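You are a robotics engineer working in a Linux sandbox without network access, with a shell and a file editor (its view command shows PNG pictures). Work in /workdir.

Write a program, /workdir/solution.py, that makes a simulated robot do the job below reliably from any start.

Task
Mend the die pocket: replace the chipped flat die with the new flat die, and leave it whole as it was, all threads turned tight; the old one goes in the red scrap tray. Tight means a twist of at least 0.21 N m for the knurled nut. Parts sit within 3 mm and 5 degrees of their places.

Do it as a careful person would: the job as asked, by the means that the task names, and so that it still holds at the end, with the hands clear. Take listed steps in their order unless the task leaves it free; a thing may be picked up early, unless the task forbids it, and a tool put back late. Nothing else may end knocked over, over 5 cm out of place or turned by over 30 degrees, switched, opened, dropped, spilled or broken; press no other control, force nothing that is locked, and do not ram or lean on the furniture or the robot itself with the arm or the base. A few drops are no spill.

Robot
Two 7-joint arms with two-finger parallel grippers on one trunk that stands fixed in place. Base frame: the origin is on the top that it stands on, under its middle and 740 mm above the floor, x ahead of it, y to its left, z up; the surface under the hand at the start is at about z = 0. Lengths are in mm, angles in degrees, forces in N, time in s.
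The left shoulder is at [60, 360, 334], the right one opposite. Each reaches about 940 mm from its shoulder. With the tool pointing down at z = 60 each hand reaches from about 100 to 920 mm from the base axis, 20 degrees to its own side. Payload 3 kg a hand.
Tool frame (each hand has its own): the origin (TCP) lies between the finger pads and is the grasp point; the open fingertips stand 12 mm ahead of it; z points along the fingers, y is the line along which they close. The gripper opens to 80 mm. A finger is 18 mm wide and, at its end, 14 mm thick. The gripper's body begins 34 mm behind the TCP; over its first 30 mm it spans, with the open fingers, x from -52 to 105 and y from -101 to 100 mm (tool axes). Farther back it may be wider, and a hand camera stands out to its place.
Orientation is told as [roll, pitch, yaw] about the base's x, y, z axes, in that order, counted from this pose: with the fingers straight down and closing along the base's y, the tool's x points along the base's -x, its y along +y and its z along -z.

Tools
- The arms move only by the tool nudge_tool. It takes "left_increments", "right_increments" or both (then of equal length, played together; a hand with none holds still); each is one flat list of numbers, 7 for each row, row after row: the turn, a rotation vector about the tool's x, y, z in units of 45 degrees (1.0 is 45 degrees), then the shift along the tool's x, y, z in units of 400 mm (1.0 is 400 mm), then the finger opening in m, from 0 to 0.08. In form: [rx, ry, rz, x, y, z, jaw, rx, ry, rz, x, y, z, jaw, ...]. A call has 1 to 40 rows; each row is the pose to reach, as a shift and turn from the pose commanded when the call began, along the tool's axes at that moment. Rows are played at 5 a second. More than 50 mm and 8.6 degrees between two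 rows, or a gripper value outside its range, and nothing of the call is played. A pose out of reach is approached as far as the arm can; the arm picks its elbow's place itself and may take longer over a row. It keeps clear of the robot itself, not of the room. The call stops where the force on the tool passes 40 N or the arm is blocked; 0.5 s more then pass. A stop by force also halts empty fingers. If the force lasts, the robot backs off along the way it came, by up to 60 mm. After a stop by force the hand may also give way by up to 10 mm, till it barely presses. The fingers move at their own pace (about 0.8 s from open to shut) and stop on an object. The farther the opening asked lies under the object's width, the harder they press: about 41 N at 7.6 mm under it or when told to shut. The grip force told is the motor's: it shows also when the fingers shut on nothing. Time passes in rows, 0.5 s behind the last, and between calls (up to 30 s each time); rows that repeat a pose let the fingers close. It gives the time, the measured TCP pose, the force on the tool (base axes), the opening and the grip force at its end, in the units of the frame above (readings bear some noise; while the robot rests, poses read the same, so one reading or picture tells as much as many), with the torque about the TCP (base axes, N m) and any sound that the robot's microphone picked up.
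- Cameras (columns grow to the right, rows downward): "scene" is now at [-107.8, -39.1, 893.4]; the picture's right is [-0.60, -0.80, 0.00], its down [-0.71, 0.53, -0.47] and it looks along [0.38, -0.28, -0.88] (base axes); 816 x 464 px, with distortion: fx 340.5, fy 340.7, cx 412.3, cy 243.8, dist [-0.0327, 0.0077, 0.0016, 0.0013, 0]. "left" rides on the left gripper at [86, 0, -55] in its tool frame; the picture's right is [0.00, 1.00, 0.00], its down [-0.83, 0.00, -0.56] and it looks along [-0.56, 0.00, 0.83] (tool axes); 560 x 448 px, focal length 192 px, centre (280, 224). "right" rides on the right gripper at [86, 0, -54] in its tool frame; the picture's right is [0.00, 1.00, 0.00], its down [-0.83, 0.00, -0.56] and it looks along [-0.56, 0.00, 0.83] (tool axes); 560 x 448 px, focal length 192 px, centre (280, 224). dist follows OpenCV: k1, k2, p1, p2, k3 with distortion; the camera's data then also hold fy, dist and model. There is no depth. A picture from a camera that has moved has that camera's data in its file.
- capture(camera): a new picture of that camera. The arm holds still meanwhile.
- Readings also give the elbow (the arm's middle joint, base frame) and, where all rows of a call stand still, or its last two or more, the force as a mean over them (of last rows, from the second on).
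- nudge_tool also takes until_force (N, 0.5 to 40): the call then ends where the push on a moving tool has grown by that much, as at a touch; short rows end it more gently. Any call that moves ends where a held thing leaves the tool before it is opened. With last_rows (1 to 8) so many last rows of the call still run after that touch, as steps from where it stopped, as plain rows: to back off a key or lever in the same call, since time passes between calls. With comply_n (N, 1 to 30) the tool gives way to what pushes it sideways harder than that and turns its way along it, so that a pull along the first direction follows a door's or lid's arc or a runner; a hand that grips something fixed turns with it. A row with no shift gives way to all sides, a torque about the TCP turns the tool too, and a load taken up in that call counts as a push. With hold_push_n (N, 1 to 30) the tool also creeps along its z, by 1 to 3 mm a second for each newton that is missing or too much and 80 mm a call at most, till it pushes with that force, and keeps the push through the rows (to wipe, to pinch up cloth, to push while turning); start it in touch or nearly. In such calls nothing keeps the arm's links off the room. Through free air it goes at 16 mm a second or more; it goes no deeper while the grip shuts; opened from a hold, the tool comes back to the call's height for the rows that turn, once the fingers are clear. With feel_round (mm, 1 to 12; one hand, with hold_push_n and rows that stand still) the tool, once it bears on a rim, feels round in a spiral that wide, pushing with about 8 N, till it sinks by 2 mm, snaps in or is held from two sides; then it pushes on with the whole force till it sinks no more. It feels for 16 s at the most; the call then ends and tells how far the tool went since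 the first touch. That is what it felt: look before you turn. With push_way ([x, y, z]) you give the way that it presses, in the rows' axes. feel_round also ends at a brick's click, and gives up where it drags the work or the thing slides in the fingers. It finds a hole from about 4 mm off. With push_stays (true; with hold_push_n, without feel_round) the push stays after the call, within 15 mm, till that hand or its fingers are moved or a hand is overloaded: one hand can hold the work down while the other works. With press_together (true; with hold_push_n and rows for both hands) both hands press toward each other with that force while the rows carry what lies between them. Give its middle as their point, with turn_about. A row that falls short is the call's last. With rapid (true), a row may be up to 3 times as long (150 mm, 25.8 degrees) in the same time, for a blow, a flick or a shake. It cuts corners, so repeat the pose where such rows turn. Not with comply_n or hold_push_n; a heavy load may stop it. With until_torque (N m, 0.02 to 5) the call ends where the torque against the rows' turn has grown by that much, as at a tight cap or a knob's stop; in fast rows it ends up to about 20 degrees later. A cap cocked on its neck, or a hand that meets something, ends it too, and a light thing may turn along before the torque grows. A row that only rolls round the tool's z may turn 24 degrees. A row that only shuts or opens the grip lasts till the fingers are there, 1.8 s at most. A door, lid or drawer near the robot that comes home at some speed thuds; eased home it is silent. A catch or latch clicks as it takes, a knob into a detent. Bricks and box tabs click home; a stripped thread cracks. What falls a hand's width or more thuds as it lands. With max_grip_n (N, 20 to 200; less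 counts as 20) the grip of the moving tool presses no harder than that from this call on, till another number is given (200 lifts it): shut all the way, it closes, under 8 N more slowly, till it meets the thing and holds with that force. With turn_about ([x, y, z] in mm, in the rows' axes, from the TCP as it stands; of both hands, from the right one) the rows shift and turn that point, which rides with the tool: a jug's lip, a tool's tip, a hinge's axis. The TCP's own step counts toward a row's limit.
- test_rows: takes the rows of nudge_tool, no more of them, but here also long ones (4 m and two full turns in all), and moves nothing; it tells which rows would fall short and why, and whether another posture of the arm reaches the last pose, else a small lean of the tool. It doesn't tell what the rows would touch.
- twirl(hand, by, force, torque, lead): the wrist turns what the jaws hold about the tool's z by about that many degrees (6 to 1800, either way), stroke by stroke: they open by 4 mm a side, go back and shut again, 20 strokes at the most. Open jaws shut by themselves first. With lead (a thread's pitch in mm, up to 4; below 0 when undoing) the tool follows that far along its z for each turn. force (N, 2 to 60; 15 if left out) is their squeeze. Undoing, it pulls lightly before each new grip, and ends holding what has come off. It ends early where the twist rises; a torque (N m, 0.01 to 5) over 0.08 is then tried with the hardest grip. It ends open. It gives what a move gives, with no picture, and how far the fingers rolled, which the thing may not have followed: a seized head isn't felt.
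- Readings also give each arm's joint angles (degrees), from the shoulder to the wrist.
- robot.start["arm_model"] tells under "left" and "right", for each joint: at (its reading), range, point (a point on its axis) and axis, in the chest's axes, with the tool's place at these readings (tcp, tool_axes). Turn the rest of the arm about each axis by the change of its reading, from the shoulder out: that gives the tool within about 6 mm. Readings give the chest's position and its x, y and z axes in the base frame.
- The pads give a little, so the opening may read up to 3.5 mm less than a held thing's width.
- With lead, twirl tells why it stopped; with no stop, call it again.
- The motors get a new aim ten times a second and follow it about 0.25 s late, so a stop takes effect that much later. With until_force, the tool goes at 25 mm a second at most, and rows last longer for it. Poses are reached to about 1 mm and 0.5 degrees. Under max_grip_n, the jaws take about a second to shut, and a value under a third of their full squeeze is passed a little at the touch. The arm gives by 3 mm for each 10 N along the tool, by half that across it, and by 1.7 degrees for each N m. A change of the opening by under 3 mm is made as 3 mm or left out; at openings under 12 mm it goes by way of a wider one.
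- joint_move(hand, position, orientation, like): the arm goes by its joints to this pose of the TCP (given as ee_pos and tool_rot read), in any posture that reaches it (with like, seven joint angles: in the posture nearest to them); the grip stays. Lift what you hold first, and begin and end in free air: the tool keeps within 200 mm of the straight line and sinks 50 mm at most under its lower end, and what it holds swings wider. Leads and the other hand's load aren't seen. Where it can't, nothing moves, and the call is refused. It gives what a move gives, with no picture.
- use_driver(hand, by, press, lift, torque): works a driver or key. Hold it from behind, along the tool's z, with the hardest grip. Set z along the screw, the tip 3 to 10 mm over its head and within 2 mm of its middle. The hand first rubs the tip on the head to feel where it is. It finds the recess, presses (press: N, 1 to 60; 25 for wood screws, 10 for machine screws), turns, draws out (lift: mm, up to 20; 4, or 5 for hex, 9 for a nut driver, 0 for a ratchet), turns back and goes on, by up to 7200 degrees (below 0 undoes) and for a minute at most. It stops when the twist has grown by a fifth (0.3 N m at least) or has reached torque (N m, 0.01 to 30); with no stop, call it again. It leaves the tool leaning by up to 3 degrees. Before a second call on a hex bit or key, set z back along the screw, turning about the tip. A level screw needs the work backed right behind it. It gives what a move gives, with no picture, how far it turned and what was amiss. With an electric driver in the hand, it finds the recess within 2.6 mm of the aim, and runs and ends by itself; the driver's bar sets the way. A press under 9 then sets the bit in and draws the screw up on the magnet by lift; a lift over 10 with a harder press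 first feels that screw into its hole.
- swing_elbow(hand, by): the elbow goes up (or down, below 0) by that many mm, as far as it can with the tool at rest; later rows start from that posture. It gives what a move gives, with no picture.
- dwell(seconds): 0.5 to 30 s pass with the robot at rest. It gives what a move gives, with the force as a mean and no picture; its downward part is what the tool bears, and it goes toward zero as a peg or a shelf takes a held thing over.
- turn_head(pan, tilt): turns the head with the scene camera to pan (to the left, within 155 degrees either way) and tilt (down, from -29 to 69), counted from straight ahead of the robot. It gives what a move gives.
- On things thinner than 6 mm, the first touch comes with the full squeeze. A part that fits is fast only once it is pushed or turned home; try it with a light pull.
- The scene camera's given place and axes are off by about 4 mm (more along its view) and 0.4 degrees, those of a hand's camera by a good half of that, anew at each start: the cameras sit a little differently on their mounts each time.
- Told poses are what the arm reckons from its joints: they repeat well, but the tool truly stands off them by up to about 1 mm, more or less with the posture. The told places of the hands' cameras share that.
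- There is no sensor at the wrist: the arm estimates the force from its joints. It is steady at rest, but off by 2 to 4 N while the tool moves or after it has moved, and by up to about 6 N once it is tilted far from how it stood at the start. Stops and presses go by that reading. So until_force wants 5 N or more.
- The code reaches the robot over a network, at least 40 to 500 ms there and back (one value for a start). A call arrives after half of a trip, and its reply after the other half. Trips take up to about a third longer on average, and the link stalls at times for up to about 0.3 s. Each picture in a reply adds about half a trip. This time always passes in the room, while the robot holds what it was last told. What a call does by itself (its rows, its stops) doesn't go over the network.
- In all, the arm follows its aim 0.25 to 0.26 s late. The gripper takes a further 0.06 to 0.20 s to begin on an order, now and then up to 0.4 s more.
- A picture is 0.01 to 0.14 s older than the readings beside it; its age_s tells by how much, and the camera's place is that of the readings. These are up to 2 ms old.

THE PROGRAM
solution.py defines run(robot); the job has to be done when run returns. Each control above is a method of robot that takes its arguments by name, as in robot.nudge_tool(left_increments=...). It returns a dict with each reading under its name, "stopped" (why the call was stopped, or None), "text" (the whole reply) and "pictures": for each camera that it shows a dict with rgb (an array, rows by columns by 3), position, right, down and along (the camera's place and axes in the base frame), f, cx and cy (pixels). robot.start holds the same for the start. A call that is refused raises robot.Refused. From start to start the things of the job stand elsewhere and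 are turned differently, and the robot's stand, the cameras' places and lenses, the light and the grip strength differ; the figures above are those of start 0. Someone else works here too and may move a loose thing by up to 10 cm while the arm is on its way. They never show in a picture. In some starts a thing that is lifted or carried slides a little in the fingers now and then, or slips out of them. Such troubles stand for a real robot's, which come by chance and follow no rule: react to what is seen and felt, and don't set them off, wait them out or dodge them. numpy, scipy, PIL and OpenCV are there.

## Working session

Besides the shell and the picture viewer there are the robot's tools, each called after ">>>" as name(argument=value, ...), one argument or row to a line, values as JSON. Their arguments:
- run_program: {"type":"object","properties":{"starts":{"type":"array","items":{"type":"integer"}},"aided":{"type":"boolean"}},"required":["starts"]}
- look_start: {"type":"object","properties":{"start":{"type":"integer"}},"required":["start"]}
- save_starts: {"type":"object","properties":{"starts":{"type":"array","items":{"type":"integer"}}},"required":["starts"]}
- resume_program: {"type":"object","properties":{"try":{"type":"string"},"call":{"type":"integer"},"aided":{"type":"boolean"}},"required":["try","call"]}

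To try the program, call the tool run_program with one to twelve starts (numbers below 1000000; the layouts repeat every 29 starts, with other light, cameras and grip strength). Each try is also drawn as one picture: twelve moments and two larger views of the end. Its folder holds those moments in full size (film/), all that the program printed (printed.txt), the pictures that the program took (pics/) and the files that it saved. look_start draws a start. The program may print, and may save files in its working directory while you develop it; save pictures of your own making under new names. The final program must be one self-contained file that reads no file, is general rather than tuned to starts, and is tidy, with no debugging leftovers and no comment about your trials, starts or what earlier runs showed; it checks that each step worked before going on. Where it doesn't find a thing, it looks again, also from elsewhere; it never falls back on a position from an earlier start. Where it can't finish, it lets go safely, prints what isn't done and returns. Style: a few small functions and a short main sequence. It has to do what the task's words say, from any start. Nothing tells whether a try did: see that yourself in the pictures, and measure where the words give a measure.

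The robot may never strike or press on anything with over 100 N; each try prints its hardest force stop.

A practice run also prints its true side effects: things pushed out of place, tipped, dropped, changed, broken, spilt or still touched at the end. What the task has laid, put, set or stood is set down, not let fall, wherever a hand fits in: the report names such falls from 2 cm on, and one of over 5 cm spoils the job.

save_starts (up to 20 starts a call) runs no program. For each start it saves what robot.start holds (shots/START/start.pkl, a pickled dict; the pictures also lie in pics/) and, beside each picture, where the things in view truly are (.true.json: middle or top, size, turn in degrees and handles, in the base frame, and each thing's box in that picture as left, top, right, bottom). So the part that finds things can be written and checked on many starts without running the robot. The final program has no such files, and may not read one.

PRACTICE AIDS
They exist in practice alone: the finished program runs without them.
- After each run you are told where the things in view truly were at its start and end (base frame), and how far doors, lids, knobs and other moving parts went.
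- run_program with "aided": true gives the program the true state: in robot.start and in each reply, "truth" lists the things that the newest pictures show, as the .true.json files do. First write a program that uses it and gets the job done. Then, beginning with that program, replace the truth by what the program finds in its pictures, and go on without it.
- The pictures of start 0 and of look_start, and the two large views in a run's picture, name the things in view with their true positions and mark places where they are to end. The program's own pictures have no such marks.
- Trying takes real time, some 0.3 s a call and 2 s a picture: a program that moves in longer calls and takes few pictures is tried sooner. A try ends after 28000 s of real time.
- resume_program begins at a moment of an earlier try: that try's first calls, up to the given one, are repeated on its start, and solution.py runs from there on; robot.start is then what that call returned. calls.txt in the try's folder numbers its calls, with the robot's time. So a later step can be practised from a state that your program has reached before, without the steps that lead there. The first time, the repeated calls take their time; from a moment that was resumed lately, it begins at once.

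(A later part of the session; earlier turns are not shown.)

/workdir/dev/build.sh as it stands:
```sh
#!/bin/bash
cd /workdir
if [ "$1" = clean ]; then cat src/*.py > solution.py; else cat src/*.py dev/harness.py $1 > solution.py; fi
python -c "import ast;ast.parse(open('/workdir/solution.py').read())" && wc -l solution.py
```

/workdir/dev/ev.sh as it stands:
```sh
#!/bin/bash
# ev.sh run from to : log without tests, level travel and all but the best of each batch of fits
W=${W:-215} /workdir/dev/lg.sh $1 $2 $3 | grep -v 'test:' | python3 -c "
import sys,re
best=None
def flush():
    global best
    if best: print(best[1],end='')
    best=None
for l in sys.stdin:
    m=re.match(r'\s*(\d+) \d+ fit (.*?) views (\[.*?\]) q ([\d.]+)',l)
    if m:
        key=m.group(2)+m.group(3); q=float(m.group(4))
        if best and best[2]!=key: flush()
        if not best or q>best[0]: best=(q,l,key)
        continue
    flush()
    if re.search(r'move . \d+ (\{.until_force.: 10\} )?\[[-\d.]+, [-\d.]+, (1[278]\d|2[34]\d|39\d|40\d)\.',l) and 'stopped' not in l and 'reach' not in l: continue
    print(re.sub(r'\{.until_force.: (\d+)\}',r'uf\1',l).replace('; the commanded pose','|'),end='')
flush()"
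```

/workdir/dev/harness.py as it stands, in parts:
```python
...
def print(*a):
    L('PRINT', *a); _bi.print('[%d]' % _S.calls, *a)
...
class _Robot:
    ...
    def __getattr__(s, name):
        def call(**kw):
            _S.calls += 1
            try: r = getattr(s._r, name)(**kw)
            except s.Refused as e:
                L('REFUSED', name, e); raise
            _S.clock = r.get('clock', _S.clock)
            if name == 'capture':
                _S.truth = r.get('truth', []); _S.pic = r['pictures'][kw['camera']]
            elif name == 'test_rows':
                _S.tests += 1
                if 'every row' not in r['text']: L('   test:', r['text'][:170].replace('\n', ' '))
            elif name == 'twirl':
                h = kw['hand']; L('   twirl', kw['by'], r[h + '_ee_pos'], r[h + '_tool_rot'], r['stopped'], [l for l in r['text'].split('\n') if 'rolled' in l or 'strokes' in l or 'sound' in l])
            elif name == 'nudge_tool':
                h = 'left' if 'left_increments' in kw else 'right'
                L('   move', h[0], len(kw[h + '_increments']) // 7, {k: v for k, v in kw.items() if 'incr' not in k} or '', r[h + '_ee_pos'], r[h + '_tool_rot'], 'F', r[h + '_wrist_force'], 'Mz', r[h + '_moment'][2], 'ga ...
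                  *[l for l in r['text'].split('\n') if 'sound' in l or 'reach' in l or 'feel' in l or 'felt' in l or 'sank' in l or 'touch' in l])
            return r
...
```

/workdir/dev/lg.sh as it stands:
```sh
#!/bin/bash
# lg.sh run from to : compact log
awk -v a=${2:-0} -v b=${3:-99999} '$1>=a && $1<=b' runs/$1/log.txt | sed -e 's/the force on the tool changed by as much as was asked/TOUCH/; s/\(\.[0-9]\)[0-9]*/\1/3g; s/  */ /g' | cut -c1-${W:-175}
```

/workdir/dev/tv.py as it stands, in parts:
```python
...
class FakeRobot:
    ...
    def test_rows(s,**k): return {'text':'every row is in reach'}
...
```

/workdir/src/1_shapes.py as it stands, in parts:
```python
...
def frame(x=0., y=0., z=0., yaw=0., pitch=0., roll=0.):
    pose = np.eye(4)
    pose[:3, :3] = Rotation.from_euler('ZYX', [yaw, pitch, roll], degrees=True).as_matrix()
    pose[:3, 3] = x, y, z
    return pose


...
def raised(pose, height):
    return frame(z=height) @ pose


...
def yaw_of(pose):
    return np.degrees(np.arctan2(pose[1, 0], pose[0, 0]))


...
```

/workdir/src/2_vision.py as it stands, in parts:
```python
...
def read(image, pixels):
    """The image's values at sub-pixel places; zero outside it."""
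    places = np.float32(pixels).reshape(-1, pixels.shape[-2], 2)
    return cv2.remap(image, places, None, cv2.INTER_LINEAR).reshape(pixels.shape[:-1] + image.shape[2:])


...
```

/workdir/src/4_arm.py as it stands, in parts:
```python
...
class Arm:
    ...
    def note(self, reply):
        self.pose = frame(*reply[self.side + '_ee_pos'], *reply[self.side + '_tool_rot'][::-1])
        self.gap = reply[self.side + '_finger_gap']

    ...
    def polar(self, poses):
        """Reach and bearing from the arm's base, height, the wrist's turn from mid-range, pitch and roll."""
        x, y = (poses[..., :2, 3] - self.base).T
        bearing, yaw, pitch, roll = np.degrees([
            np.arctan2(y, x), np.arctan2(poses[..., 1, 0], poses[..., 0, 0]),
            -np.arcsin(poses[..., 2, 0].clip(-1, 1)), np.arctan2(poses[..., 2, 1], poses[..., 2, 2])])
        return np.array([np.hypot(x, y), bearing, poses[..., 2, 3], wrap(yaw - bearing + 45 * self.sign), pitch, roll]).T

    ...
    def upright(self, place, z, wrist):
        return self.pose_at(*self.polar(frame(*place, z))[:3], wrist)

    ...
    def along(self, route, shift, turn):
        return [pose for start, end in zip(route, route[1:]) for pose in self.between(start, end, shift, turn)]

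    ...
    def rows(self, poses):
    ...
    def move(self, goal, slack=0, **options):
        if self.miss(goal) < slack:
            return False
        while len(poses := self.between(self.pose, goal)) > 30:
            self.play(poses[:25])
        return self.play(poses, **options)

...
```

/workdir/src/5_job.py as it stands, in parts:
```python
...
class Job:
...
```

```bash
cd /workdir && W=200 dev/ev.sh 036_start44 238 410 | cut -c1-200 | grep -v 'fit scrap tray views \[[0-9]*\] q 0.[6-9]' | head -120
```

```text
 240 441 PRINT DROP chipped die (346.5 26.8 135.6 | -103.2 27.0 7.3)
 241 445 move l 11 [346.2, 26.7, 135.3] [7.3, 26.7, -103.2] F [-2.2, 2.4, 1.1] Mz -0.1 gap 0.0 30.5 
 242 446 move l 3 [346.3, 26.7, 135.3] [7.3, 26.7, -103.2] F [-2.2, 2.4, 1.0] Mz -0.1 gap 0.0 30.3 
 242 446 PRINT Trying again: the chipped die slipped out of the fingers.
 242 446 BACK_OFF chipped die
 243 448 move l 2 [346.3, 26.7, 135.3] [7.3, 26.7, -103.2] F [-2.1, 2.3, 1.0] Mz -0.1 gap 28.1 0.0 
 244 448 fit chipped die views [37] q 0.10 (305.9 -70.3 33.0 | -114.2 0.0 0.0) moved [-3.6 1.6 0. ] ERR [ -99.1 -146.3 23. ] yaw -11.2 tilt 90 
 244 448 FIND chipped die [346.3 26.7]
 247 454 move l 22 [346.5, 26.1, 134.2] [-0.4, -0.1, 130.6] F [-2.2, 1.5, 0.3] Mz 0.1 gap 28.1 0.1 
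 261 469 fit chipped die views [38, 39, 40, 41] q 0.75 (405.7 76.9 10.0 | -102.1 0.0 90.0) moved [-1.1 -0.7 0. ] ERR [0.7 0.9 0. ] yaw 0.9 tilt 90 
 261 469 CHOOSE_GRIP chipped die scrap tray
 261 469 DRAG chipped die
 282 493 move l 2 uf10 [412.7, 109.3, 74.2] [-0.1, 30.1, -179.7] F [-2.5, 2.5, 2.0] Mz -0.1 gap 0.0 31.0 
 283 496 move l 8 uf6 [412.4, 109.2, 35.1] [0.0, 30.1, 179.9] F [-3.3, 2.2, 1.9] Mz 0.0 gap 0.0 29.9 stopped in row 5 (left hand): TOUCH| now lies on the row's line, 
 284 502 move l 37 {'hold_push_n': 10, 'push_way': [-0.5015107371594574, -5.421010862427522e-20, 0.8]} [439.9, 181.4, 35.3] [0.2, 30.2, 179.9] F [-2.3, -1.5, 6.7] Mz -0.1 gap 0.0 30.2 left hand out of
 284 502 PRINT Trying again: the hand does not get there.
 284 502 BACK_OFF chipped die
 285 504 move l 2 [440.5, 182.5, 35.2] [0.0, 30.1, 179.9] F [-2.6, 0.5, 0.2] Mz -0.1 gap 28.1 0.0 
 286 505 move l 2 [439.5, 182.8, 73.9] [0.0, 30.1, 179.9] F [-2.9, 1.7, 1.2] Mz -0.3 gap 28.1 0.0 
 287 505 fit chipped die views [42] q 0.12 (411.2 81.3 10.0 | -105.5 0.0 90.0) moved [5.5 4.5 0. ] ERR [-20.8 -63.7 0. ] yaw -1.5 tilt 90 
 287 505 FIND chipped die [439.5 182.8]
 306 531 fit chipped die views [43, 44, 45, 46] q 0.81 (432.8 145.9 10.0 | -103.7 -0.0 90.0) moved [-0.1 -0.6 0. ] ERR [0.8 0.9 0. ] yaw 0.3 tilt 90 
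 306 531 CHOOSE_GRIP chipped die scrap tray
 306 531 DRAG chipped die
 350 563 move l 5 uf10 [442.1, 178.8, 74.7] [0.3, -0.1, -75.0] F [-3.5, 1.4, 0.7] Mz -0.0 gap 0.0 30.2 
 351 566 move l 8 uf6 [440.6, 177.2, 32.3] [-0.2, 0.1, -74.9] F [-3.6, 1.4, 2.1] Mz -0.1 gap 0.0 30.3 stopped in row 7 (left hand): TOUCH| now lies on the row's line,
 352 570 move l 12 {'hold_push_n': 10, 'push_way': [-0.0017453283658983088, 0.0034906460986589443, 0.9]} [467.9, 171.5, 32.3] [0.0, 0.0, -74.9] F [-4.4, 1.8, 1.0] Mz -0.2 gap 0.0 0.0 stopped in row 12
 352 570 PRINT Trying again: stopped in row 12 (left hand): the force on the tool passed its limit at 40 N (the readings are from after the stop)| is now the measured one.
 352 570 BACK_OFF chipped die
 353 571 move l 2 [467.8, 171.6, 32.4] [0.0, 0.0, -74.9] F [-3.2, 1.8, 0.2] Mz -0.2 gap 28.1 0.2 stopped in row 1 (left hand): the force on the tool passed its limit at 40 N (the readings are from aft
 353 571 PRINT Trying again: stopped in row 1 (left hand): the force on the tool passed its limit at 40 N (the readings are from after the stop)| is now the measured one.
 353 571 BACK_OFF chipped die
 354 573 move l 2 [467.8, 171.7, 32.5] [0.0, 0.0, -74.9] F [-3.2, 1.9, 0.2] Mz -0.2 gap 36.0 0.0 
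 355 574 move l 2 [468.5, 171.2, 75.3] [0.0, 0.0, -74.9] F [-3.1, 2.4, -0.4] Mz -0.1 gap 36.0 0.0 
 356 574 fit chipped die views [47] q 0.01 (433.0 145.4 10.0 | -96.5 0.0 90.0) moved [ 0.2 -0.5 0. ] ERR [-25. 5.4 0. ] yaw 9.5 tilt 90 
 356 574 FIND chipped die [468.5 171.2]
 376 603 fit chipped die views [48, 49, 50, 51] q 0.80 (458.7 140.1 10.0 | 74.1 0.0 90.0) moved [-0.4 0.1 0. ] ERR [0.7 0.1 0. ] yaw -179.9 tilt 90 
 376 603 CHOOSE_GRIP chipped die scrap tray
 378 603 APPROACH chipped die (468.6 174.7 16.0 | -105.9 0.0 0.0) 50.0
 382 622 move l 5 uf10 [469.1, 174.7, 58.0] [-0.1, 0.0, -105.7] F [-3.8, 3.0, 2.3] Mz 0.0 gap 50.0 0.0 
 383 622 fit chipped die views [52] q 0.74 (458.4 139.7 10.0 | 74.1 -0.0 90.0) moved [-0.3 -0.4 0. ] ERR [ 0.4 -0.3 0. ] yaw -179.9 tilt 90 
 384 623 move l 1 [468.0, 173.7, 58.1] [-0.1, 0.0, -106.2] F [-2.2, 1.4, 0.2] Mz 0.0 gap 50.0 0.0 
 385 626 move l 2 uf10 [468.0, 174.3, 16.2] [0.3, 0.1, -105.6] F [-2.8, 1.3, 2.6] Mz -0.0 gap 50.0 0.1 
 386 626 fit chipped die views [53] q 0.50 (458.0 138.6 10.0 | 74.1 -0.0 90.0) moved [-0.4 -1.1 0. ] ERR [ 0. -1.4 0. ] yaw -179.9 tilt 90 
 386 626 LIFT chipped die 34.00000000000001
 387 628 move l 2 [468.0, 174.4, 16.3] [0.3, 0.1, -105.7] F [-3.0, 1.8, 2.9] Mz -0.0 gap 33.8 38.7 
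 388 630 move l 2 uf22 [468.2, 175.2, 57.8] [0.0, -0.1, -105.6] F [-3.0, 2.4, -3.6] Mz -0.1 gap 33.8 39.1 
 389 630 fit chipped die views [54] q 0.72 (458.4 139.9 53.0 | 74.1 -0.4 90.3) moved [0.1 0.4 1.2] ERR [ 0.4 -0.1 1. ] yaw -179.9 tilt 90 hold (36.6 0.0 -4.9 | 179.7 -0.5 90.3)
 389 630 PUT chipped die scrap tray
 394 639 move l 2 uf10 [351.7, 198.5, 60.7] [0.4, -0.5, -90.1] F [-2.0, 0.8, -4.2] Mz -0.0 gap 33.8 39.0 
 395 639 fit chipped die views [55] q 0.81 (351.4 162.2 56.0 | 89.5 1.2 89.9) moved [-0.3 0.4 -0.2] ERR [0.4 0.2 1. ] yaw 179.5 tilt 90 hold (36.3 -0.3 -5.1 | 179.6 0.7 90.3)
 395 639 fit scrap tray views [55] q 0.48 (352.8 180.2 13.0 | 90.0 0.0 -0.0) moved [2.5 0. 0. ] ERR [ 0.8 -39.8 -0. ] yaw 179.0 tilt 0 
 396 641 move l 1 [352.5, 197.8, 62.0] [0.4, 0.6, -89.7] F [-3.7, 1.4, -4.0] Mz -0.1 gap 33.8 38.8 
 397 643 move l 8 uf6 [352.2, 197.9, 46.7] [0.0, 0.5, -89.7] F [-1.3, 0.6, -5.1] Mz -0.1 gap 33.8 39.1 stopped in row 1 (left hand): TOUCH| now lies on the row's line
 398 643 fit chipped die views [56] q 0.76 (352.1 161.1 43.0 | 89.9 3.1 90.2) moved [ 0. -0.6 1.6] ERR [ 0.1 -0.9 1. ] yaw 179.9 tilt 90 hold (36.8 -0.3 -3.4 | 179.6 3.6 90.2)
 399 656 move l 3 {'hold_push_n': 8, 'push_way': [-0.008726535498373936, -0.0, 0.9], 'feel_round': 3} [353.9, 200.3, 29.3] [0.6, -8.5, -91.3] F [-3.0, -0.3, -4.8] Mz -0.0 gap 33.8 39.3 stopped in row 
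 400 656 fit chipped die views [57] q 0.43 (352.3 165.2 31.6 | 88.2 12.2 89.5) moved [-0.5 1.8 0.2] ERR [-0.7 1.2 -1.4] yaw 179.2 tilt 89 hold (35.0 -0.8 -2.9 | 179.5 3.7 90.2)
 401 661 move l 3 {'hold_push_n': 8, 'push_way': [0.1478094111296106, -0.010356760608668442, 0.9], 'feel_round': 3} [354.0, 201.5, 22.4] [0.3, -12.9, -90.5] F [-1.7, 0.2, -3.6] Mz -0.1 gap 33.8 38.7 s
 402 661 fit chipped die views [58] q 0.48 (352.9 168.2 27.5 | 89.0 16.4 89.7) moved [-0.1 1.5 0.2] ERR [-1.1 2.2 -2.5] yaw -180.0 tilt 90 hold (33.6 -0.9 -2.4 | 179.6 3.5 90.1)
 402 661 PRINT Trying again: the chipped die does not go down into its place.
 402 661 BACK_OFF chipped die
 403 663 move l 2 [354.6, 202.0, 64.7] [0.3, -12.9, -90.5] F [-2.7, 0.6, -5.0] Mz -0.0 gap 33.8 38.7 
 403 663 PUT chipped die scrap tray
 408 675 move l 2 uf10 [551.2, 515.5, 58.3] [0.2, 0.0, -90.1] F [-3.3, 2.6, -4.3] Mz 0.1 gap 33.8 39.4 
 409 675 fit chipped die views [59] q 0.68 (550.7 480.5 55.9 | 89.6 2.7 90.0) moved [ 0.5 -1.4 0.1] ERR [-0.3 1.5 -1.1] yaw 179.6 tilt 90 hold (35.0 -0.4 -2.4 | 179.7 2.7 90.2)
 410 677 move l 1 [551.0, 515.2, 56.7] [0.2, -0.7, -90.1] F [-2.7, 1.1, -6.4] Mz -0.0 gap 33.8 39.4 
```

```bash
cd /workdir && W=230 dev/ev.sh 036_start62 150 262 | cut -c1-230 | head -60; echo; W=420 dev/lg.sh 036_start44 352 353; W=420 dev/lg.sh 036_start44 284 284
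```

```text
 150 322 move l 1 [154.8, -83.6, 84.1] [0.0, 0.0, 132.3] F [0.5, -0.1, -1.8] Mz -0.0 gap 40.2 0.1 
 151 325 move l 8 [154.4, -83.8, 84.4] [0.1, 0.0, -67.7] F [0.7, 1.1, -1.3] Mz -0.0 gap 27.2 37.3 
 152 328 move l 8 [154.0, -83.2, 84.1] [0.0, -0.3, 132.0] F [1.8, 0.6, -1.4] Mz -0.0 gap 40.2 0.0 
 153 331 move l 8 [154.4, -84.1, 84.6] [-0.2, 0.0, -67.6] F [2.2, -2.4, -1.2] Mz -0.0 gap 26.7 37.0 
 154 333 move l 8 [153.7, -83.2, 84.3] [-0.2, 0.0, 132.3] F [1.7, 0.1, -2.1] Mz -0.0 gap 39.7 0.1 
 154 333 LIFT nut 28
 155 335 move l 2 [153.8, -83.4, 84.3] [-0.2, -0.1, 132.5] F [1.1, -0.2, -1.9] Mz -0.0 gap 27.0 37.3 
 156 338 move l 2 uf13 [154.7, -83.1, 126.5] [-0.2, -0.1, 132.5] F [1.0, 0.6, -2.4] Mz -0.2 gap 27.0 37.3 
 157 338 fit nut views [20] q 0.98 (155.8 -84.2 123.8 | -136.4 -0.0 -0.1) moved [ 0.7 -0.6 1.1] ERR [-0.2 -0.2 0.8] yaw - tilt 0 hold (-1.6 -0.1 -2.7 | 91.1 -0.2 0.0)
 157 338 PUT nut Goal(host=None, seats=[])
 161 348 move l 2 uf10 [308.5, -300.5, 55.9] [0.1, 0.2, -150.0] F [2.0, 1.3, -0.1] Mz 0.1 gap 27.0 37.2 
 162 348 fit nut views [21] q 0.98 (308.6 -300.3 52.1 | -58.9 -0.3 -0.3) moved [-1.2 -0.6 -1.1] ERR [-1.4 -0.3 0.1] yaw - tilt 0 hold (-0.2 -0.1 -3.8 | 91.1 -0.2 -0.5)
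 163 350 move l 1 [309.2, -300.6, 56.7] [0.1, 0.2, -149.9] F [2.4, 2.2, 0.1] Mz 0.0 gap 27.0 37.0 
 164 352 move l 8 uf6 [309.1, -302.6, 27.9] [0.1, 0.7, -150.0] F [1.1, 1.0, -0.6] Mz 0.0 gap 0.0 28.4 stopped in row 1 (left hand): the held thing left the tool| is now the measured one
 164 352 PRINT Trying again: the nut slipped out of the fingers.
 164 352 BACK_OFF nut
 165 354 move l 2 [309.5, -302.4, 27.9] [0.1, 0.7, -150.0] F [2.0, 0.7, -1.3] Mz 0.0 gap 28.0 0.1 
 166 355 move l 2 [310.1, -301.6, 69.5] [0.1, 0.7, -150.0] F [1.0, 0.3, -2.5] Mz 0.0 gap 28.0 0.2 
 167 355 fit nut views [22] q 1.00 (312.9 -301.1 11.0 | -58.9 -0.2 0.0) moved [ 2.9 -1.1 0. ] ERR [-0.1 0.9 0. ] yaw - tilt 0 
 167 355 CHOOSE_GRIP clamp Goal(host=None, seats=[])
 169 355 APPROACH clamp (202.7 -39.2 63.7 | -46.6 0.0 0.0) 42.4
 173 365 move l 1 uf10 [202.5, -40.1, 104.7] [0.1, 0.1, -46.7] F [2.4, -1.3, -0.9] Mz -0.0 gap 41.9 0.1 
 174 365 fit die pocket views [23] q 0.70 (165.9 -49.3 8.0 | -136.8 0.0 -0.0) moved [-1. 0.2 0. ] ERR [-2.1 0.7 -0. ] yaw -0.8 tilt 0 
 174 365 fit clamp views [23] q 0.99 (202.6 -40.0 56.0 | -46.7 0.0 0.0) moved [ 0.8 -1. 0. ] ERR [-0.4 -0. -0. ] yaw -0.7 tilt 0 
 175 367 move l 1 [202.6, -39.6, 106.0] [0.1, 0.1, -46.7] F [2.4, -1.5, -1.1] Mz -0.0 gap 41.9 0.0 
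 176 370 move l 2 uf10 [202.8, -39.6, 63.7] [-0.2, -0.2, -46.7] F [1.5, 0.1, -1.5] Mz -0.0 gap 41.9 0.0 
 177 370 fit clamp views [24] q 0.88 (202.9 -39.8 56.0 | -46.5 0.0 0.0) moved [0.3 0.2 0. ] ERR [-0.1 0.2 -0. ] yaw -0.5 tilt 0 
 177 370 LIFT clamp 26.4
 178 372 move l 2 [202.7, -39.6, 63.9] [-0.2, -0.2, -46.7] F [1.7, 0.2, -1.5] Mz -0.0 gap 25.8 36.6 
 179 375 move l 2 uf22 [202.1, -39.7, 105.6] [-0.2, -0.2, -46.7] F [0.2, 1.6, -3.7] Mz 0.0 gap 25.8 37.3 
 180 375 fit clamp views [25] q 0.81 (202.3 -40.2 97.8 | -46.6 -0.6 0.0) moved [ 0.1 -0.4 -0.1] ERR [-0.7 -0.2 0.8] yaw -0.6 tilt 0 hold (0.5 -0.2 -7.8 | 0.1 -0.4 0.2)
 180 375 PUT clamp Goal(host=None, seats=[])
 183 378 move l 1 [202.3, -40.4, 125.3] [-0.2, -0.2, -46.7] F [0.4, -0.9, -2.6] Mz -0.0 gap 0.0 27.5 stopped in row 1 (left hand): the held thing left the tool| is now the measured one
 183 378 PRINT Trying again: the clamp slipped out of the fingers.
 183 378 BACK_OFF clamp
 185 380 fit clamp views [26] q 0.00 (206.3 -42.2 56.0 | -44.6 0.0 0.0) moved [ 3.4 -2.4 0. ] ERR [10.3 30.8 27. ] yaw -77.6 tilt 90 
 185 380 FIND clamp [202.3 -40.3]
 201 401 fit clamp views [27, 28, 29, 30] q 0.78 (194.7 -71.8 29.9 | 118.2 -2.9 88.9) moved [-1.3 1.8 -1.9] ERR [-1.3 1.2 0.9] yaw 85.2 tilt 90 
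 201 401 CHOOSE_GRIP clamp Goal(host=None, seats=[])
 201 401 DRAG clamp
 245 438 move l 1 uf10 [200.0, -81.9, 98.1] [0.0, 0.2, -45.4] F [3.2, -0.2, -3.0] Mz -0.0 gap 0.0 28.9 
 246 442 move l 8 uf6 [200.2, -81.5, 54.1] [-0.3, -0.1, -44.8] F [2.4, 0.1, 0.3] Mz -0.0 gap 0.0 29.1 
 247 447 move l 26 {'hold_push_n': 10, 'push_way': [0.0017453283658983086, 0.005235955856592642, 0.9]} [234.9, -143.9, 12.7] [0.0, 0.5, -45.6] F [-0.1, 3.4, -0.8] Mz 0.0 gap 0.2 0.1 stopped in row 22 (left hand): the force on the 
 247 447 PRINT Trying again: stopped in row 22 (left hand): the force on the tool passed its limit at 40 N (the readings are from after the stop)| is now the measured one.
 247 447 BACK_OFF clamp
 248 449 move l 2 [234.4, -143.5, 12.3] [0.1, 0.5, -45.6] F [0.2, 3.1, -1.5] Mz 0.0 gap 28.0 0.0 
 249 450 move l 2 [233.9, -143.3, 54.0] [0.1, 0.5, -45.6] F [1.0, 0.5, -3.1] Mz -0.1 gap 28.0 0.1 
 250 450 fit die pocket views [31] q 0.55 (166.4 -48.5 8.0 | -136.6 0.0 0.0) moved [0.4 0.7 0. ] ERR [-1.6 1.5 -0. ] yaw -0.6 tilt 0 
 250 450 fit clamp views [31] q 0.17 (194.4 -71.4 30.3 | 116.7 -1.3 92.7) moved [-0.7 -0.4 0.4] ERR [-9.6 21.6 5.3] yaw 72.7 tilt 97 
 250 450 FIND clamp [ 233.9 -143.3]

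 352 570 move l 12 {'hold_push_n': 10, 'push_way': [-0.0017453283658983088, 0.0034906460986589443, 0.9]} [467.9, 171.5, 32.3] [0.0, 0.0, -74.9] F [-4.4, 1.8, 1.0] Mz -0.2 gap 0.0 0.0 stopped in row 12 (left hand): the force on the tool passed its limit at 40 N (the readings are from after the stop); the commanded pose is now the measured one
 352 570 PRINT Trying again: stopped in row 12 (left hand): the force on the tool passed its limit at 40 N (the readings are from after the stop); the commanded pose is now the measured one.
 352 570 BACK_OFF chipped die
 353 571 move l 2 [467.8, 171.6, 32.4] [0.0, 0.0, -74.9] F [-3.2, 1.8, 0.2] Mz -0.2 gap 28.1 0.2 stopped in row 1 (left hand): the force on the tool passed its limit at 40 N (the readings are from after the stop); the commanded pose is now the measured one
 353 571 PRINT Trying again: stopped in row 1 (left hand): the force on the tool passed its limit at 40 N (the readings are from after the stop); the commanded pose is now the measured one.
 353 571 BACK_OFF chipped die
 284 502 move l 37 {'hold_push_n': 10, 'push_way': [-0.5015107371594574, -5.421010862427522e-20, 0.8]} [439.9, 181.4, 35.3] [0.2, 30.2, 179.9] F [-2.3, -1.5, 6.7] Mz -0.1 gap 0.0 30.2 left hand out of reach, approached as far as the arm can: row 22 (row 22: joint 6 at its end (1 is at the shoulder); short by 3.0 mm and 0.0 degrees)
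 284 502 PRINT Trying again: the hand does not get there.
 284 502 BACK_OFF chipped die
```

```bash
cd /workdir && W=190 dev/ev.sh 036_start28 250 400 | cut -c1-190 | grep -v '^ *[0-9]* [0-9]* move . 1 ' | head -64
```

```text
 250 410 PRINT DROP chipped die (285.8 74.1 135.1 | -96.7 -14.8 -1.8)
 251 413 move l 11 [286.4, 73.7, 134.6] [-1.5, -14.9, -96.6] F [-0.9, -0.4, 2.4] Mz -0.0 gap 0.0 33.8 
 252 415 move l 3 [286.4, 73.7, 134.5] [-1.5, -14.9, -96.6] F [-0.8, -0.5, 2.3] Mz -0.0 gap 0.0 33.3 
 252 415 PRINT Trying again: the chipped die slipped out of the fingers.
 252 415 BACK_OFF chipped die
 253 416 move l 2 [286.4, 73.8, 134.5] [-1.5, -14.9, -96.6] F [-0.9, -0.4, 2.3] Mz -0.0 gap 28.0 0.0 
 254 416 fit chipped die views [40] q 0.23 (173.1 -82.7 33.0 | -119.3 0.0 0.0) moved [-2.8 4.5 0. ] ERR [-125.9 -287.7 19. ] yaw -39.3 tilt 90 
 254 416 FIND chipped die [286.4 73.8]
 257 422 move l 22 [286.3, 73.8, 133.9] [0.0, 0.0, 38.2] F [0.7, -0.4, 0.7] Mz -0.0 gap 28.0 0.1 
 271 435 fit chipped die views [41, 42, 43, 44] q 0.91 (298.2 206.4 13.0 | -79.7 0.8 89.4) moved [ 1.5 -3.2 -13.3] ERR [-0.8 1.4 -1. ] yaw 0.3 tilt 90 
 294 467 fit chipped die views [45, 46, 47, 48] q 0.49 (307.7 248.2 21.3 | -2.9 -1.2 84.2) moved [-2.4 -1.9 -0.5] ERR [ 8.7 43.2 7.3] yaw 77.1 tilt 90 
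 314 497 fit chipped die views [49, 50, 51, 52] q 0.92 (297.2 205.4 13.4 | 100.0 -0.6 91.2) moved [ 2.5 -2.3 -9.8] ERR [-1.8 0.4 -0.6] yaw 180.0 tilt 90 
 332 525 fit chipped die views [53, 54, 55, 56] q 0.50 (219.0 -595.9 75.5 | -143.8 15.8 4.3) moved [ 8. -3.1 -2.6] ERR [ -80. -800.9 61.5] yaw -63.8 tilt 90 
 352 552 fit chipped die views [57, 58, 59, 60] q 0.69 (477.7 -183.6 -1.9 | -93.9 0.8 -30.1) moved [ 59.3 -22.5 -32.9] ERR [ 178.7 -388.6 -15.9] yaw -13.9 tilt 90 
 369 578 fit chipped die views [61, 62, 63, 64] q 0.72 (51.7 -308.6 17.0 | -28.6 0.0 -0.0) moved [-38.2 0.3 0. ] ERR [-247.3 -513.6 3. ] yaw 51.4 tilt 90 
 390 608 fit chipped die views [65, 66, 67, 68] q 0.51 (5.6 -10.6 17.0 | 35.4 0.0 -0.0) moved [-17. 7.2 0. ] ERR [-293.4 -215.6 3. ] yaw 115.4 tilt 90 
```

```bash
cd /workdir && W=190 dev/ev.sh 036_start54 880 950 | cut -c1-190 | tail -22;  W=230 dev/lg.sh 036_start54 918 972 | grep test | cut -c1-200 | awk '{$1="";$2="";print}' | sed 's/short by [0-9.]* mm and [0-9.]* deg//' | sort | uniq -c | sort -rn | head
```

```text
 904 842 move l 2 [407.0, 299.8, 58.6] [0.3, -0.2, -0.5] F [0.0, -0.7, -1.2] Mz 0.0 gap 43.9 0.1 
 905 842 fit new die views [99] q 0.69 (399.5 299.7 10.0 | -0.9 -0.0 90.0) moved [-0.5 -0.3 0. ] 
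 905 842 CHOOSE_GRIP new die die pocket
 919 842 APPROACH new die (395.5 299.7 16.0 | -0.9 0.0 -0.0) 50.0
 923 850 move l 2 uf10 [395.7, 299.9, 58.3] [0.1, 0.1, -0.9] F [0.8, -0.4, 1.1] Mz 0.3 gap 49.8 0.1 
 924 850 fit new die views [100] q 0.65 (399.5 299.7 10.0 | -0.8 0.0 90.0) moved [-0.1 0. 0. ] 
 925 851 move l 1 [394.6, 299.5, 58.0] [-0.3, -0.2, -0.7] F [-0.1, -1.6, 0.4] Mz 0.3 gap 49.8 0.1 
 926 854 move l 2 uf10 [396.0, 299.7, 15.7] [0.2, 0.3, -0.7] F [0.7, -1.3, 1.3] Mz 0.2 gap 49.8 0.1 
 927 854 fit new die views [101] q 0.64 (399.5 299.8 10.0 | -0.4 -0.0 90.0) moved [0. 0.1 0. ] 
 927 854 LIFT new die 34.00000000000001
 928 855 move l 2 [396.0, 299.8, 15.8] [0.2, 0.2, -0.7] F [-0.2, -1.1, 4.4] Mz 0.1 gap 34.0 40.1 
 929 857 move l 2 uf22 [395.3, 300.1, 58.0] [0.2, -0.1, -0.7] F [0.0, -0.8, -5.6] Mz 0.0 gap 34.0 39.8 
 930 857 fit new die views [102] q 0.82 (399.6 299.9 51.9 | -0.4 -1.3 90.1) moved [ 0.8 -0.1 -0.4] hold (4.3 -0.1 -6.1 | 0.3 -1.2 89.9)
 930 857 PUT new die die pocket
 942 857 PRINT Trying again: there is no place to put the new die.
 942 857 BACK_OFF new die
 943 861 move l 2 [395.8, 300.3, 99.7] [0.2, -0.2, -0.7] F [-0.7, 0.2, -5.6] Mz 0.0 gap 34.0 40.0 
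 943 861 PUT new die die pocket
 948 868 move l 8 [311.7, -247.4, 127.4] [0.0, -0.1, -58.1] F [0.0, 0.2, -3.8] Mz -0.0 gap 34.0 40.2 left hand out of reach, approached as far as the arm can: row 7 (row 7: the arm would mee
 948 868 PRINT Trying again: the hand does not get there.
 948 868 BACK_OFF new die
 948 868 PUT new die die pocket
     11   test: left hand would fall short: row 7, 8, 9 (row 7: the arm would meet the other arm; rees; another posture of the arm reaches the last pose)
      6   test: left hand would fall short: row 6, 7, 8 (row 6: the arm would meet the other arm; rees; another posture of the arm reaches the last pose)
      4   test: left hand would fall short: row 8, 9, 10 (row 8: the arm would meet the other arm; rees; another posture of the arm reaches the last pose)
      4   test: left hand would fall short: row 2, 3, 4, 5 (row 2: the arm would meet the other arm; rees; another posture of the arm reaches the last pose)
      4   test: left hand would fall short: row 2, 3, 4 (row 2: the arm would meet the other arm; rees; another posture of the arm reaches the last pose)
      2   test: left hand would fall short: row 9, 10, 11 (row 9: the arm would meet the other arm; rees; another posture of the arm reaches the last pose)
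      2   test: left hand would fall short: row 2, 3, 4, 5, 6 (row 2: the arm would meet the other arm; rees; another posture of the arm reaches the last pos
      2   test: left hand would fall short: row 10, 11 (row 10: the arm would meet the other arm; rees; another posture of the arm reaches the last pose)
      1   test: left hand would fall short: row 6, 7 (row 6: the arm would meet the other arm; rees; another posture of the arm reaches the last pose)
      1   test: left hand would fall short: row 2, 3, 4, 5, 6, 7 (row 2: the arm would meet the other arm; rees; another posture of the arm reaches the last
```

```bash
cd /workdir && W=200 dev/lg.sh 036_start54 520 905 | grep -v 'test:\| fit ' | grep -v 'move l [12] \|move r [12] ' | cut -c1-170 | head -70; grep -c . runs/036_start54/calls.txt; ls runs/036_start54/film | head -20
```

```text
 522 622 PRINT DROP new die (319.5 -199.8 135.2 | -142.7 5.9 15.3)
 523 628 move l 26 [319.9, -200.4, 135.3] [15.5, 5.6, -142.5] F [1.0, -1.5, 0.2] Mz 0.2 gap 0.0 30.9 
 524 630 move l 3 [319.9, -200.4, 135.3] [15.5, 5.6, -142.5] F [0.9, -1.5, 0.2] Mz 0.2 gap 0.0 30.4 
 524 630 PRINT Trying again: the new die slipped out of the fingers.
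 524 630 BACK_OFF new die
 526 631 FIND new die [ 319.2 -200.2]
 529 635 move l 18 [319.8, -200.0, 134.2] [-0.3, -0.1, 114.6] F [1.6, 0.1, -0.5] Mz 0.1 gap 28.1 0.1 
 534 640 move l 13 [319.4, -200.3, 124.9] [0.2, -0.4, -154.9] F [0.2, -1.3, 1.0] Mz 0.1 gap 28.1 0.0 
 538 643 move l 13 [319.6, -200.1, 124.9] [0.1, 0.0, -64.9] F [0.4, -0.7, 0.2] Mz 0.0 gap 28.1 0.1 
 542 647 move l 13 [319.0, -200.3, 124.7] [0.1, -0.2, 24.5] F [0.6, 0.9, 0.0] Mz 0.1 gap 28.1 0.0 
 543 647 CHOOSE_GRIP new die die pocket
 575 647 APPROACH new die (330.3 -209.7 16.0 | -139.5 0.0 -0.0) 50.0
 577 658 move l 24 [329.7, -209.3, 125.2] [-0.3, -0.2, -139.8] F [0.9, -0.7, 0.2] Mz 0.1 gap 50.2 0.1 
 582 664 LIFT new die 34.00000000000001
 585 668 PUT new die die pocket
 609 674 move l 8 [129.8, -153.6, 123.9] [0.0, -0.3, -89.9] F [0.4, 0.0, -3.6] Mz 0.1 gap 34.0 39.9 
 613 681 move l 8 {'until_force': 6} [129.8, -153.8, 15.4] [0.0, -0.3, -89.6] F [0.2, 0.6, -0.1] Mz 0.2 gap 34.0 40.2 stopped in row 8 (left hand): TOUCH; the commanded p
 616 684 CHOOSE_GRIP new die die pocket
 638 684 APPROACH new die (129.5 -149.3 16.0 | -89.8 0.0 0.0) 50.0
 646 695 LIFT new die 34.00000000000001
 649 699 PUT new die die pocket
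 675 706 move l 17 [398.4, 300.4, 124.7] [-0.2, 0.0, 0.1] F [-0.2, -1.3, -3.8] Mz 0.2 gap 34.0 39.9 
 679 714 move l 8 {'until_force': 6} [398.7, 299.7, 16.0] [0.0, 0.0, 0.0] F [0.0, 0.1, -2.6] Mz 0.2 gap 34.0 40.3 stopped in row 8 (left hand): TOUCH; the commanded pose 
 682 716 CHOOSE_GRIP new die die pocket
 695 716 APPROACH new die (399.6 299.8 16.0 | -0.3 0.0 -0.0) 50.0
 702 726 LIFT new die 34.00000000000001
 705 730 PUT new die die pocket
 720 737 move l 17 [130.0, -148.6, 124.8] [0.1, 0.4, -90.1] F [0.9, 1.2, -5.6] Mz 0.1 gap 34.0 39.5 
 724 745 move l 8 {'until_force': 6} [130.2, -149.5, 15.7] [0.0, -0.2, -89.5] F [0.6, -0.3, -2.2] Mz 0.2 gap 34.0 40.0 stopped in row 8 (left hand): TOUCH; the commanded 
 727 747 CHOOSE_GRIP new die die pocket
 749 747 APPROACH new die (129.9 -154.4 16.0 | -89.9 0.0 -0.0) 50.0
 757 758 LIFT new die 34.00000000000001
 760 762 PUT new die die pocket
 786 769 move l 17 [402.9, 299.9, 124.7] [-0.1, 0.1, 0.1] F [0.2, -1.7, -5.5] Mz 0.0 gap 33.7 40.4 
 790 777 move l 8 {'until_force': 6} [403.4, 300.3, 21.4] [-0.1, 1.0, -0.1] F [0.8, 0.3, -4.2] Mz 0.3 gap 33.7 39.8 stopped in row 8 (left hand): TOUCH; the commanded pos
 793 779 CHOOSE_GRIP new die die pocket
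 806 779 APPROACH new die (395.5 299.9 16.0 | -0.3 0.0 -0.0) 50.0
 814 790 LIFT new die 34.00000000000001
 817 794 PUT new die die pocket
 832 801 move l 17 [130.9, -143.7, 125.5] [0.0, -0.1, -89.7] F [2.0, 0.5, -4.2] Mz 0.0 gap 34.0 39.7 
 836 809 move l 8 {'until_force': 6} [130.7, -143.4, 16.3] [0.0, 0.2, -90.1] F [0.4, 0.4, -3.6] Mz 0.1 gap 34.0 39.4 
 839 811 CHOOSE_GRIP new die die pocket
 861 811 APPROACH new die (130.5 -155.8 16.0 | -90.0 0.0 -0.0) 50.0
 869 822 LIFT new die 34.00000000000001
 872 826 PUT new die die pocket
 898 833 move l 17 [408.6, 298.9, 126.3] [0.2, -0.3, -0.5] F [0.4, -1.2, -4.3] Mz 0.1 gap 34.0 39.5 
 902 840 move l 8 {'until_force': 6} [407.2, 299.7, 16.9] [0.3, -0.2, -0.5] F [1.4, -0.1, -4.7] Mz 0.0 gap 34.0 39.6 stopped in row 7 (left hand): TOUCH; the commanded po
 905 842 CHOOSE_GRIP new die die pocket
1436
00_0s.png
01_45s.png
02_71s.png
03_113s.png
04_163s.png
05_233s.png
06_291s.png
07_405s.png
08_562s.png
09_737s.png
10_819s.png
11_931s.png
```

View /workdir/runs/036_start54/film.png

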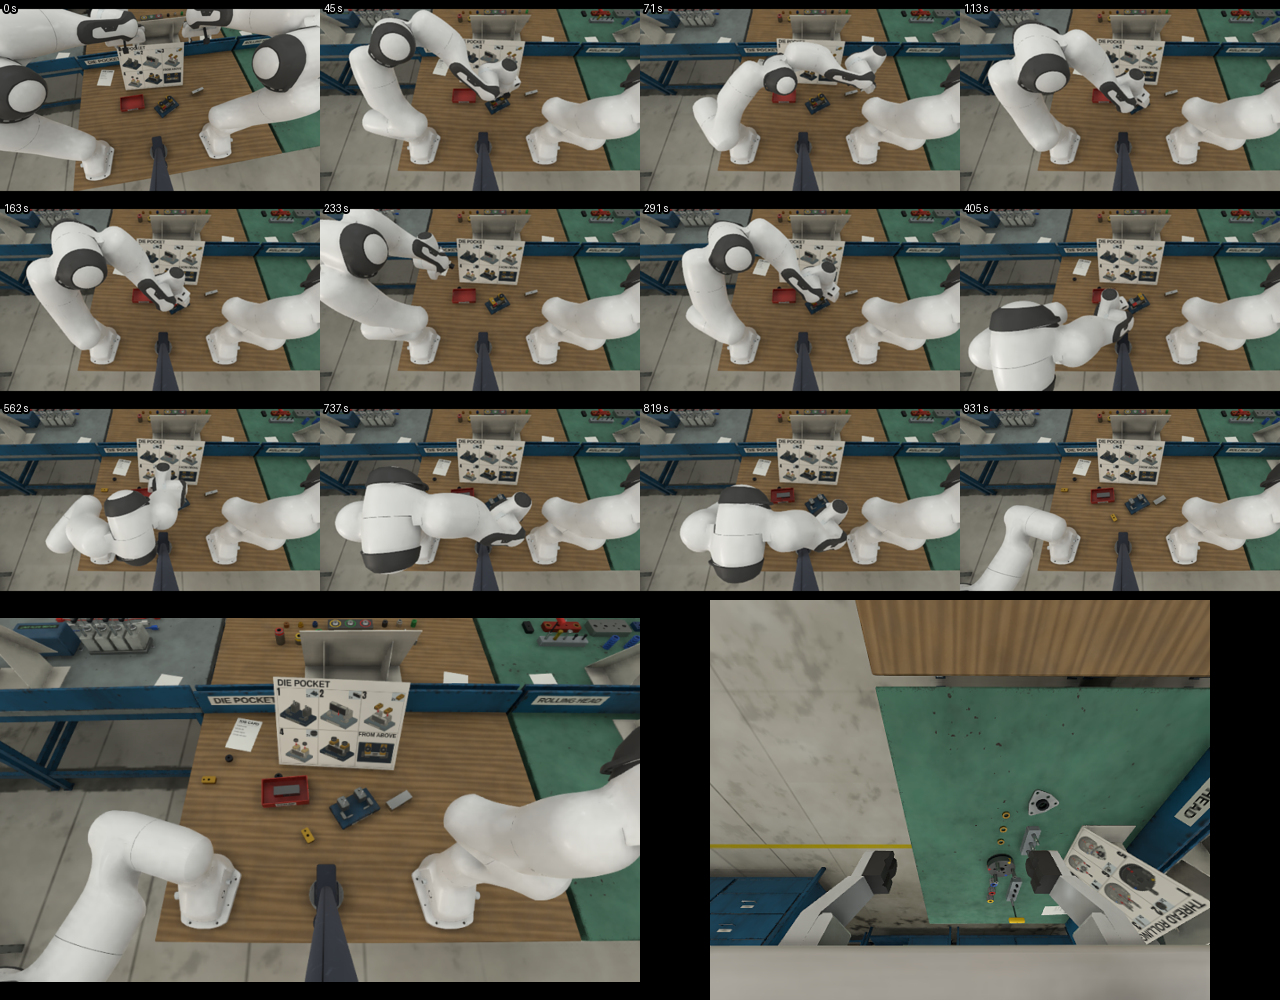

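```bash
cd /workdir && sed -n '300,304p' runs/036_start54/calls.txt | cut -c1-300; ls runs/036_start54; W=200 dev/lg.sh 036_start54 290 520 | grep -v 'test:\| fit ' | grep -v 'move l [12] \|move r [12] ' | cut -c1-150 | head -70
```

```text
300 466.3 s test_rows
301 466.4 s test_rows
302 469.5 s nudge_tool
303 469.6 s capture
304 469.7 s test_rows
calls.txt
film
film.png
log.txt
pics
printed.txt
solution.py
views.pkl
 290 454 PRINT DROP chipped die (330.9 -2.7 135.1 | -77.0 -22.2 20.5)
 291 458 move l 12 [331.3, -3.2, 135.3] [20.3, -21.9, -76.9] F [-0.2, -1.8, -1.2] Mz 0.2 gap 0.0 31.2 
 292 459 move l 3 [331.3, -3.2, 135.3] [20.3, -21.9, -76.9] F [-0.2, -1.9, -1.2] Mz 0.2 gap 0.0 31.4 
 292 459 PRINT Trying again: the chipped die slipped out of the fingers.
 292 459 BACK_OFF chipped die
 294 460 FIND chipped die [331.3 -3.2]
 297 465 move l 21 [331.4, -3.2, 134.3] [0.1, -0.1, 37.1] F [-0.1, -0.3, 0.3] Mz 0.0 gap 28.1 0.0 
 302 470 move l 13 [331.4, -3.3, 124.6] [0.1, 0.0, -53.6] F [1.0, 0.3, 0.5] Mz 0.1 gap 28.1 0.0 
 306 473 move l 13 [331.4, -3.0, 124.8] [0.0, 0.2, -143.3] F [-0.2, -0.5, -0.6] Mz 0.2 gap 28.1 0.0 
 310 476 move l 13 [331.0, -3.5, 125.6] [0.2, 0.1, 127.0] F [-0.2, 0.1, 0.2] Mz 0.1 gap 28.1 0.0 
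 311 476 CHOOSE_GRIP chipped die scrap tray
 311 476 DRAG chipped die
 349 488 move l 25 [395.3, 34.7, 125.4] [0.2, -10.9, -72.4] F [-0.7, -2.5, -0.6] Mz 0.2 gap 0.0 30.7 
 350 490 move l 9 [416.8, 49.2, 124.1] [-0.2, -15.0, -15.1] F [-0.8, -2.0, -0.5] Mz 0.0 gap 0.0 31.2 
 352 496 move l 8 {'until_force': 6} [416.8, 49.8, 34.0] [-0.2, -15.0, -15.1] F [-0.3, -1.6, 1.0] Mz 0.2 gap 0.0 31.2 stopped in row 6 (left hand): TO
 353 504 move l 37 {'hold_push_n': 10, 'push_way': [0.2588190451025207, 0.00337171035253709, 0.9]} [380.1, -94.3, 32.3] [-0.1, -0.2, -14.6] F [3.4, 3.
 353 504 BACK_OFF chipped die
 356 506 FIND chipped die [378.5 -95.4]
 360 510 move l 8 [378.4, -96.0, 124.8] [0.5, 0.1, 35.0] F [0.6, -0.7, 0.2] Mz 0.1 gap 28.1 0.0 
 364 514 move l 13 [378.3, -95.3, 124.9] [0.4, -0.1, -55.3] F [0.4, -0.1, 0.6] Mz 0.1 gap 28.1 0.1 
 368 517 move l 13 [378.7, -95.7, 124.9] [-0.2, -0.3, -144.9] F [-0.1, -0.8, 0.0] Mz -0.0 gap 28.1 0.0 
 372 520 move l 13 [378.1, -95.4, 124.8] [-0.1, 0.4, 124.7] F [-0.4, -0.3, -0.3] Mz 0.2 gap 28.1 0.1 
 373 520 CHOOSE_GRIP chipped die scrap tray
 373 520 DRAG chipped die
 416 527 move l 8 [379.2, -88.3, 125.2] [-0.2, 0.1, -179.6] F [0.6, 0.0, 0.8] Mz -0.0 gap 0.0 31.1 
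 418 534 move l 8 {'until_force': 6} [378.9, -89.1, 32.3] [0.1, 0.1, 179.8] F [0.5, -0.1, 0.6] Mz 0.2 gap 0.0 30.8 stopped in row 8 (left hand): TOUCH
 419 540 move l 26 {'hold_push_n': 10, 'push_way': [-0.0017453283658983088, -0.0017453257076118663, 0.9]} [379.9, 10.0, 32.2] [0.1, 0.1, -179.7] F [1.
 419 540 BACK_OFF chipped die
 422 542 CHOOSE_GRIP chipped die scrap tray
 422 542 DRAG chipped die
 466 553 move l 26 [381.8, -22.4, 125.1] [-0.3, 0.1, 0.0] F [-0.2, 1.0, -0.9] Mz 0.2 gap 0.0 30.8 
 468 560 move l 8 {'until_force': 6} [381.4, -22.7, 32.5] [0.2, 0.1, 0.3] F [0.6, -0.3, 1.1] Mz 0.2 gap 0.0 31.0 stopped in row 8 (left hand): TOUCH; 
 469 562 move l 12 {'hold_push_n': 10, 'push_way': [-0.0017453283658983088, -0.0034906460986589443, 0.9]} [362.0, -2.0, 32.5] [-0.4, -0.5, -0.2] F [3.
 469 562 BACK_OFF chipped die
 472 565 CHOOSE_GRIP chipped die scrap tray
 474 565 APPROACH chipped die (361.4 14.9 16.0 | -86.4 0.0 -0.0) 50.0
 477 570 move l 13 [361.0, 13.8, 124.8] [-0.3, 0.0, -86.4] F [0.0, -2.0, 0.6] Mz 0.0 gap 50.2 0.1 
 482 576 LIFT chipped die 34.00000000000001
 485 580 PUT chipped die scrap tray
 489 583 move l 4 [349.1, 146.2, 124.7] [-0.2, 0.3, -90.0] F [-0.4, -1.4, -4.5] Mz 0.2 gap 34.0 40.2 
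 493 590 move l 8 {'until_force': 6} [350.1, 150.7, 21.1] [-0.6, 0.7, -84.9] F [0.2, 1.2, -1.9] Mz 0.2 gap 34.0 40.2 stopped in row 6 (left hand): TOU
 496 592 CHOOSE_GRIP new die die pocket
 498 592 APPROACH new die (364.2 -334.4 30.0 | -73.5 0.0 0.0) 36.0
 501 596 move l 5 [289.4, 0.0, 124.8] [-0.5, 0.8, -106.4] F [0.3, -0.4, 0.0] Mz 0.1 gap 36.0 0.0 
 502 598 move l 7 [290.2, 0.3, 124.5] [-0.1, 0.0, -64.9] F [-0.2, -0.6, -0.2] Mz 0.1 gap 36.0 0.1 
 503 601 move l 9 [365.1, -334.3, 125.2] [0.0, 0.3, -73.4] F [0.1, -0.2, 0.1] Mz 0.0 gap 36.0 0.0 
 505 603 CHOOSE_GRIP new die die pocket
 507 603 APPROACH new die (364.4 -334.0 30.0 | 106.6 0.0 0.0) 36.0
 510 611 move l 26 [364.4, -334.5, 125.3] [0.1, 0.1, 106.6] F [0.9, -0.1, -0.1] Mz -0.0 gap 36.0 0.1 
 515 617 LIFT new die 20.0
 518 620 PUT new die die pocket
```

```bash
cd /workdir && python - <<'E'
s=open('dev/harness.py').read()
s=s.replace("r[h + '_grasp_force'], r['stopped'] or '',","r[h + '_grasp_force'], 'J', ' '.join('%.0f' % q for q in r[h + '_joint angles']), r['stopped'] or '',")
open('dev/harness.py','w').write(s)
E
cat > dev/p_post.py <<'E'

def run(robot):
    r = _Robot(robot); job = Job(r); a = job.arms[0]
    def show(t, rep):
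        _bi.print(t, {k: rep[k] for k in rep if 'joint' in k or 'elbow' in k or 'ee_pos' in k or 'tool_rot' in k})
    show('start', robot.start)
    goal = frame(311, -300, 125, -58)
    def test():
        for g in (frame(311, -300, 125, -58), frame(311, -300, 125, -150), frame(400, -400, 125, -90), frame(400, -400, 125, 0)):
            _bi.print('  ', r.test_rows(**a.rows(a.along([a.pose, raised(a.pose, 60), g], 250, 60)))['text'][:200])
    test()
    a.move(raised(a.pose, 100))
    up = a.upright(np.array((400, 200)), 250, 0)
    a.move(up)
    rep = r.dwell(seconds=.5); show('up', rep)
    b = a.polar(a.pose)[1]
    rep = r.joint_move(hand='left', position=list(up[:3, 3]), orientation=[0, 0, float(yaw_of(up))], like=[-b, 0, 0, 130, 0, 50, -45]); a.note(rep); show('joint', rep); _bi.print(rep['text'][:300])
    test()
E
dev/build.sh dev/p_post.py
```

```text
1332 solution.py
```

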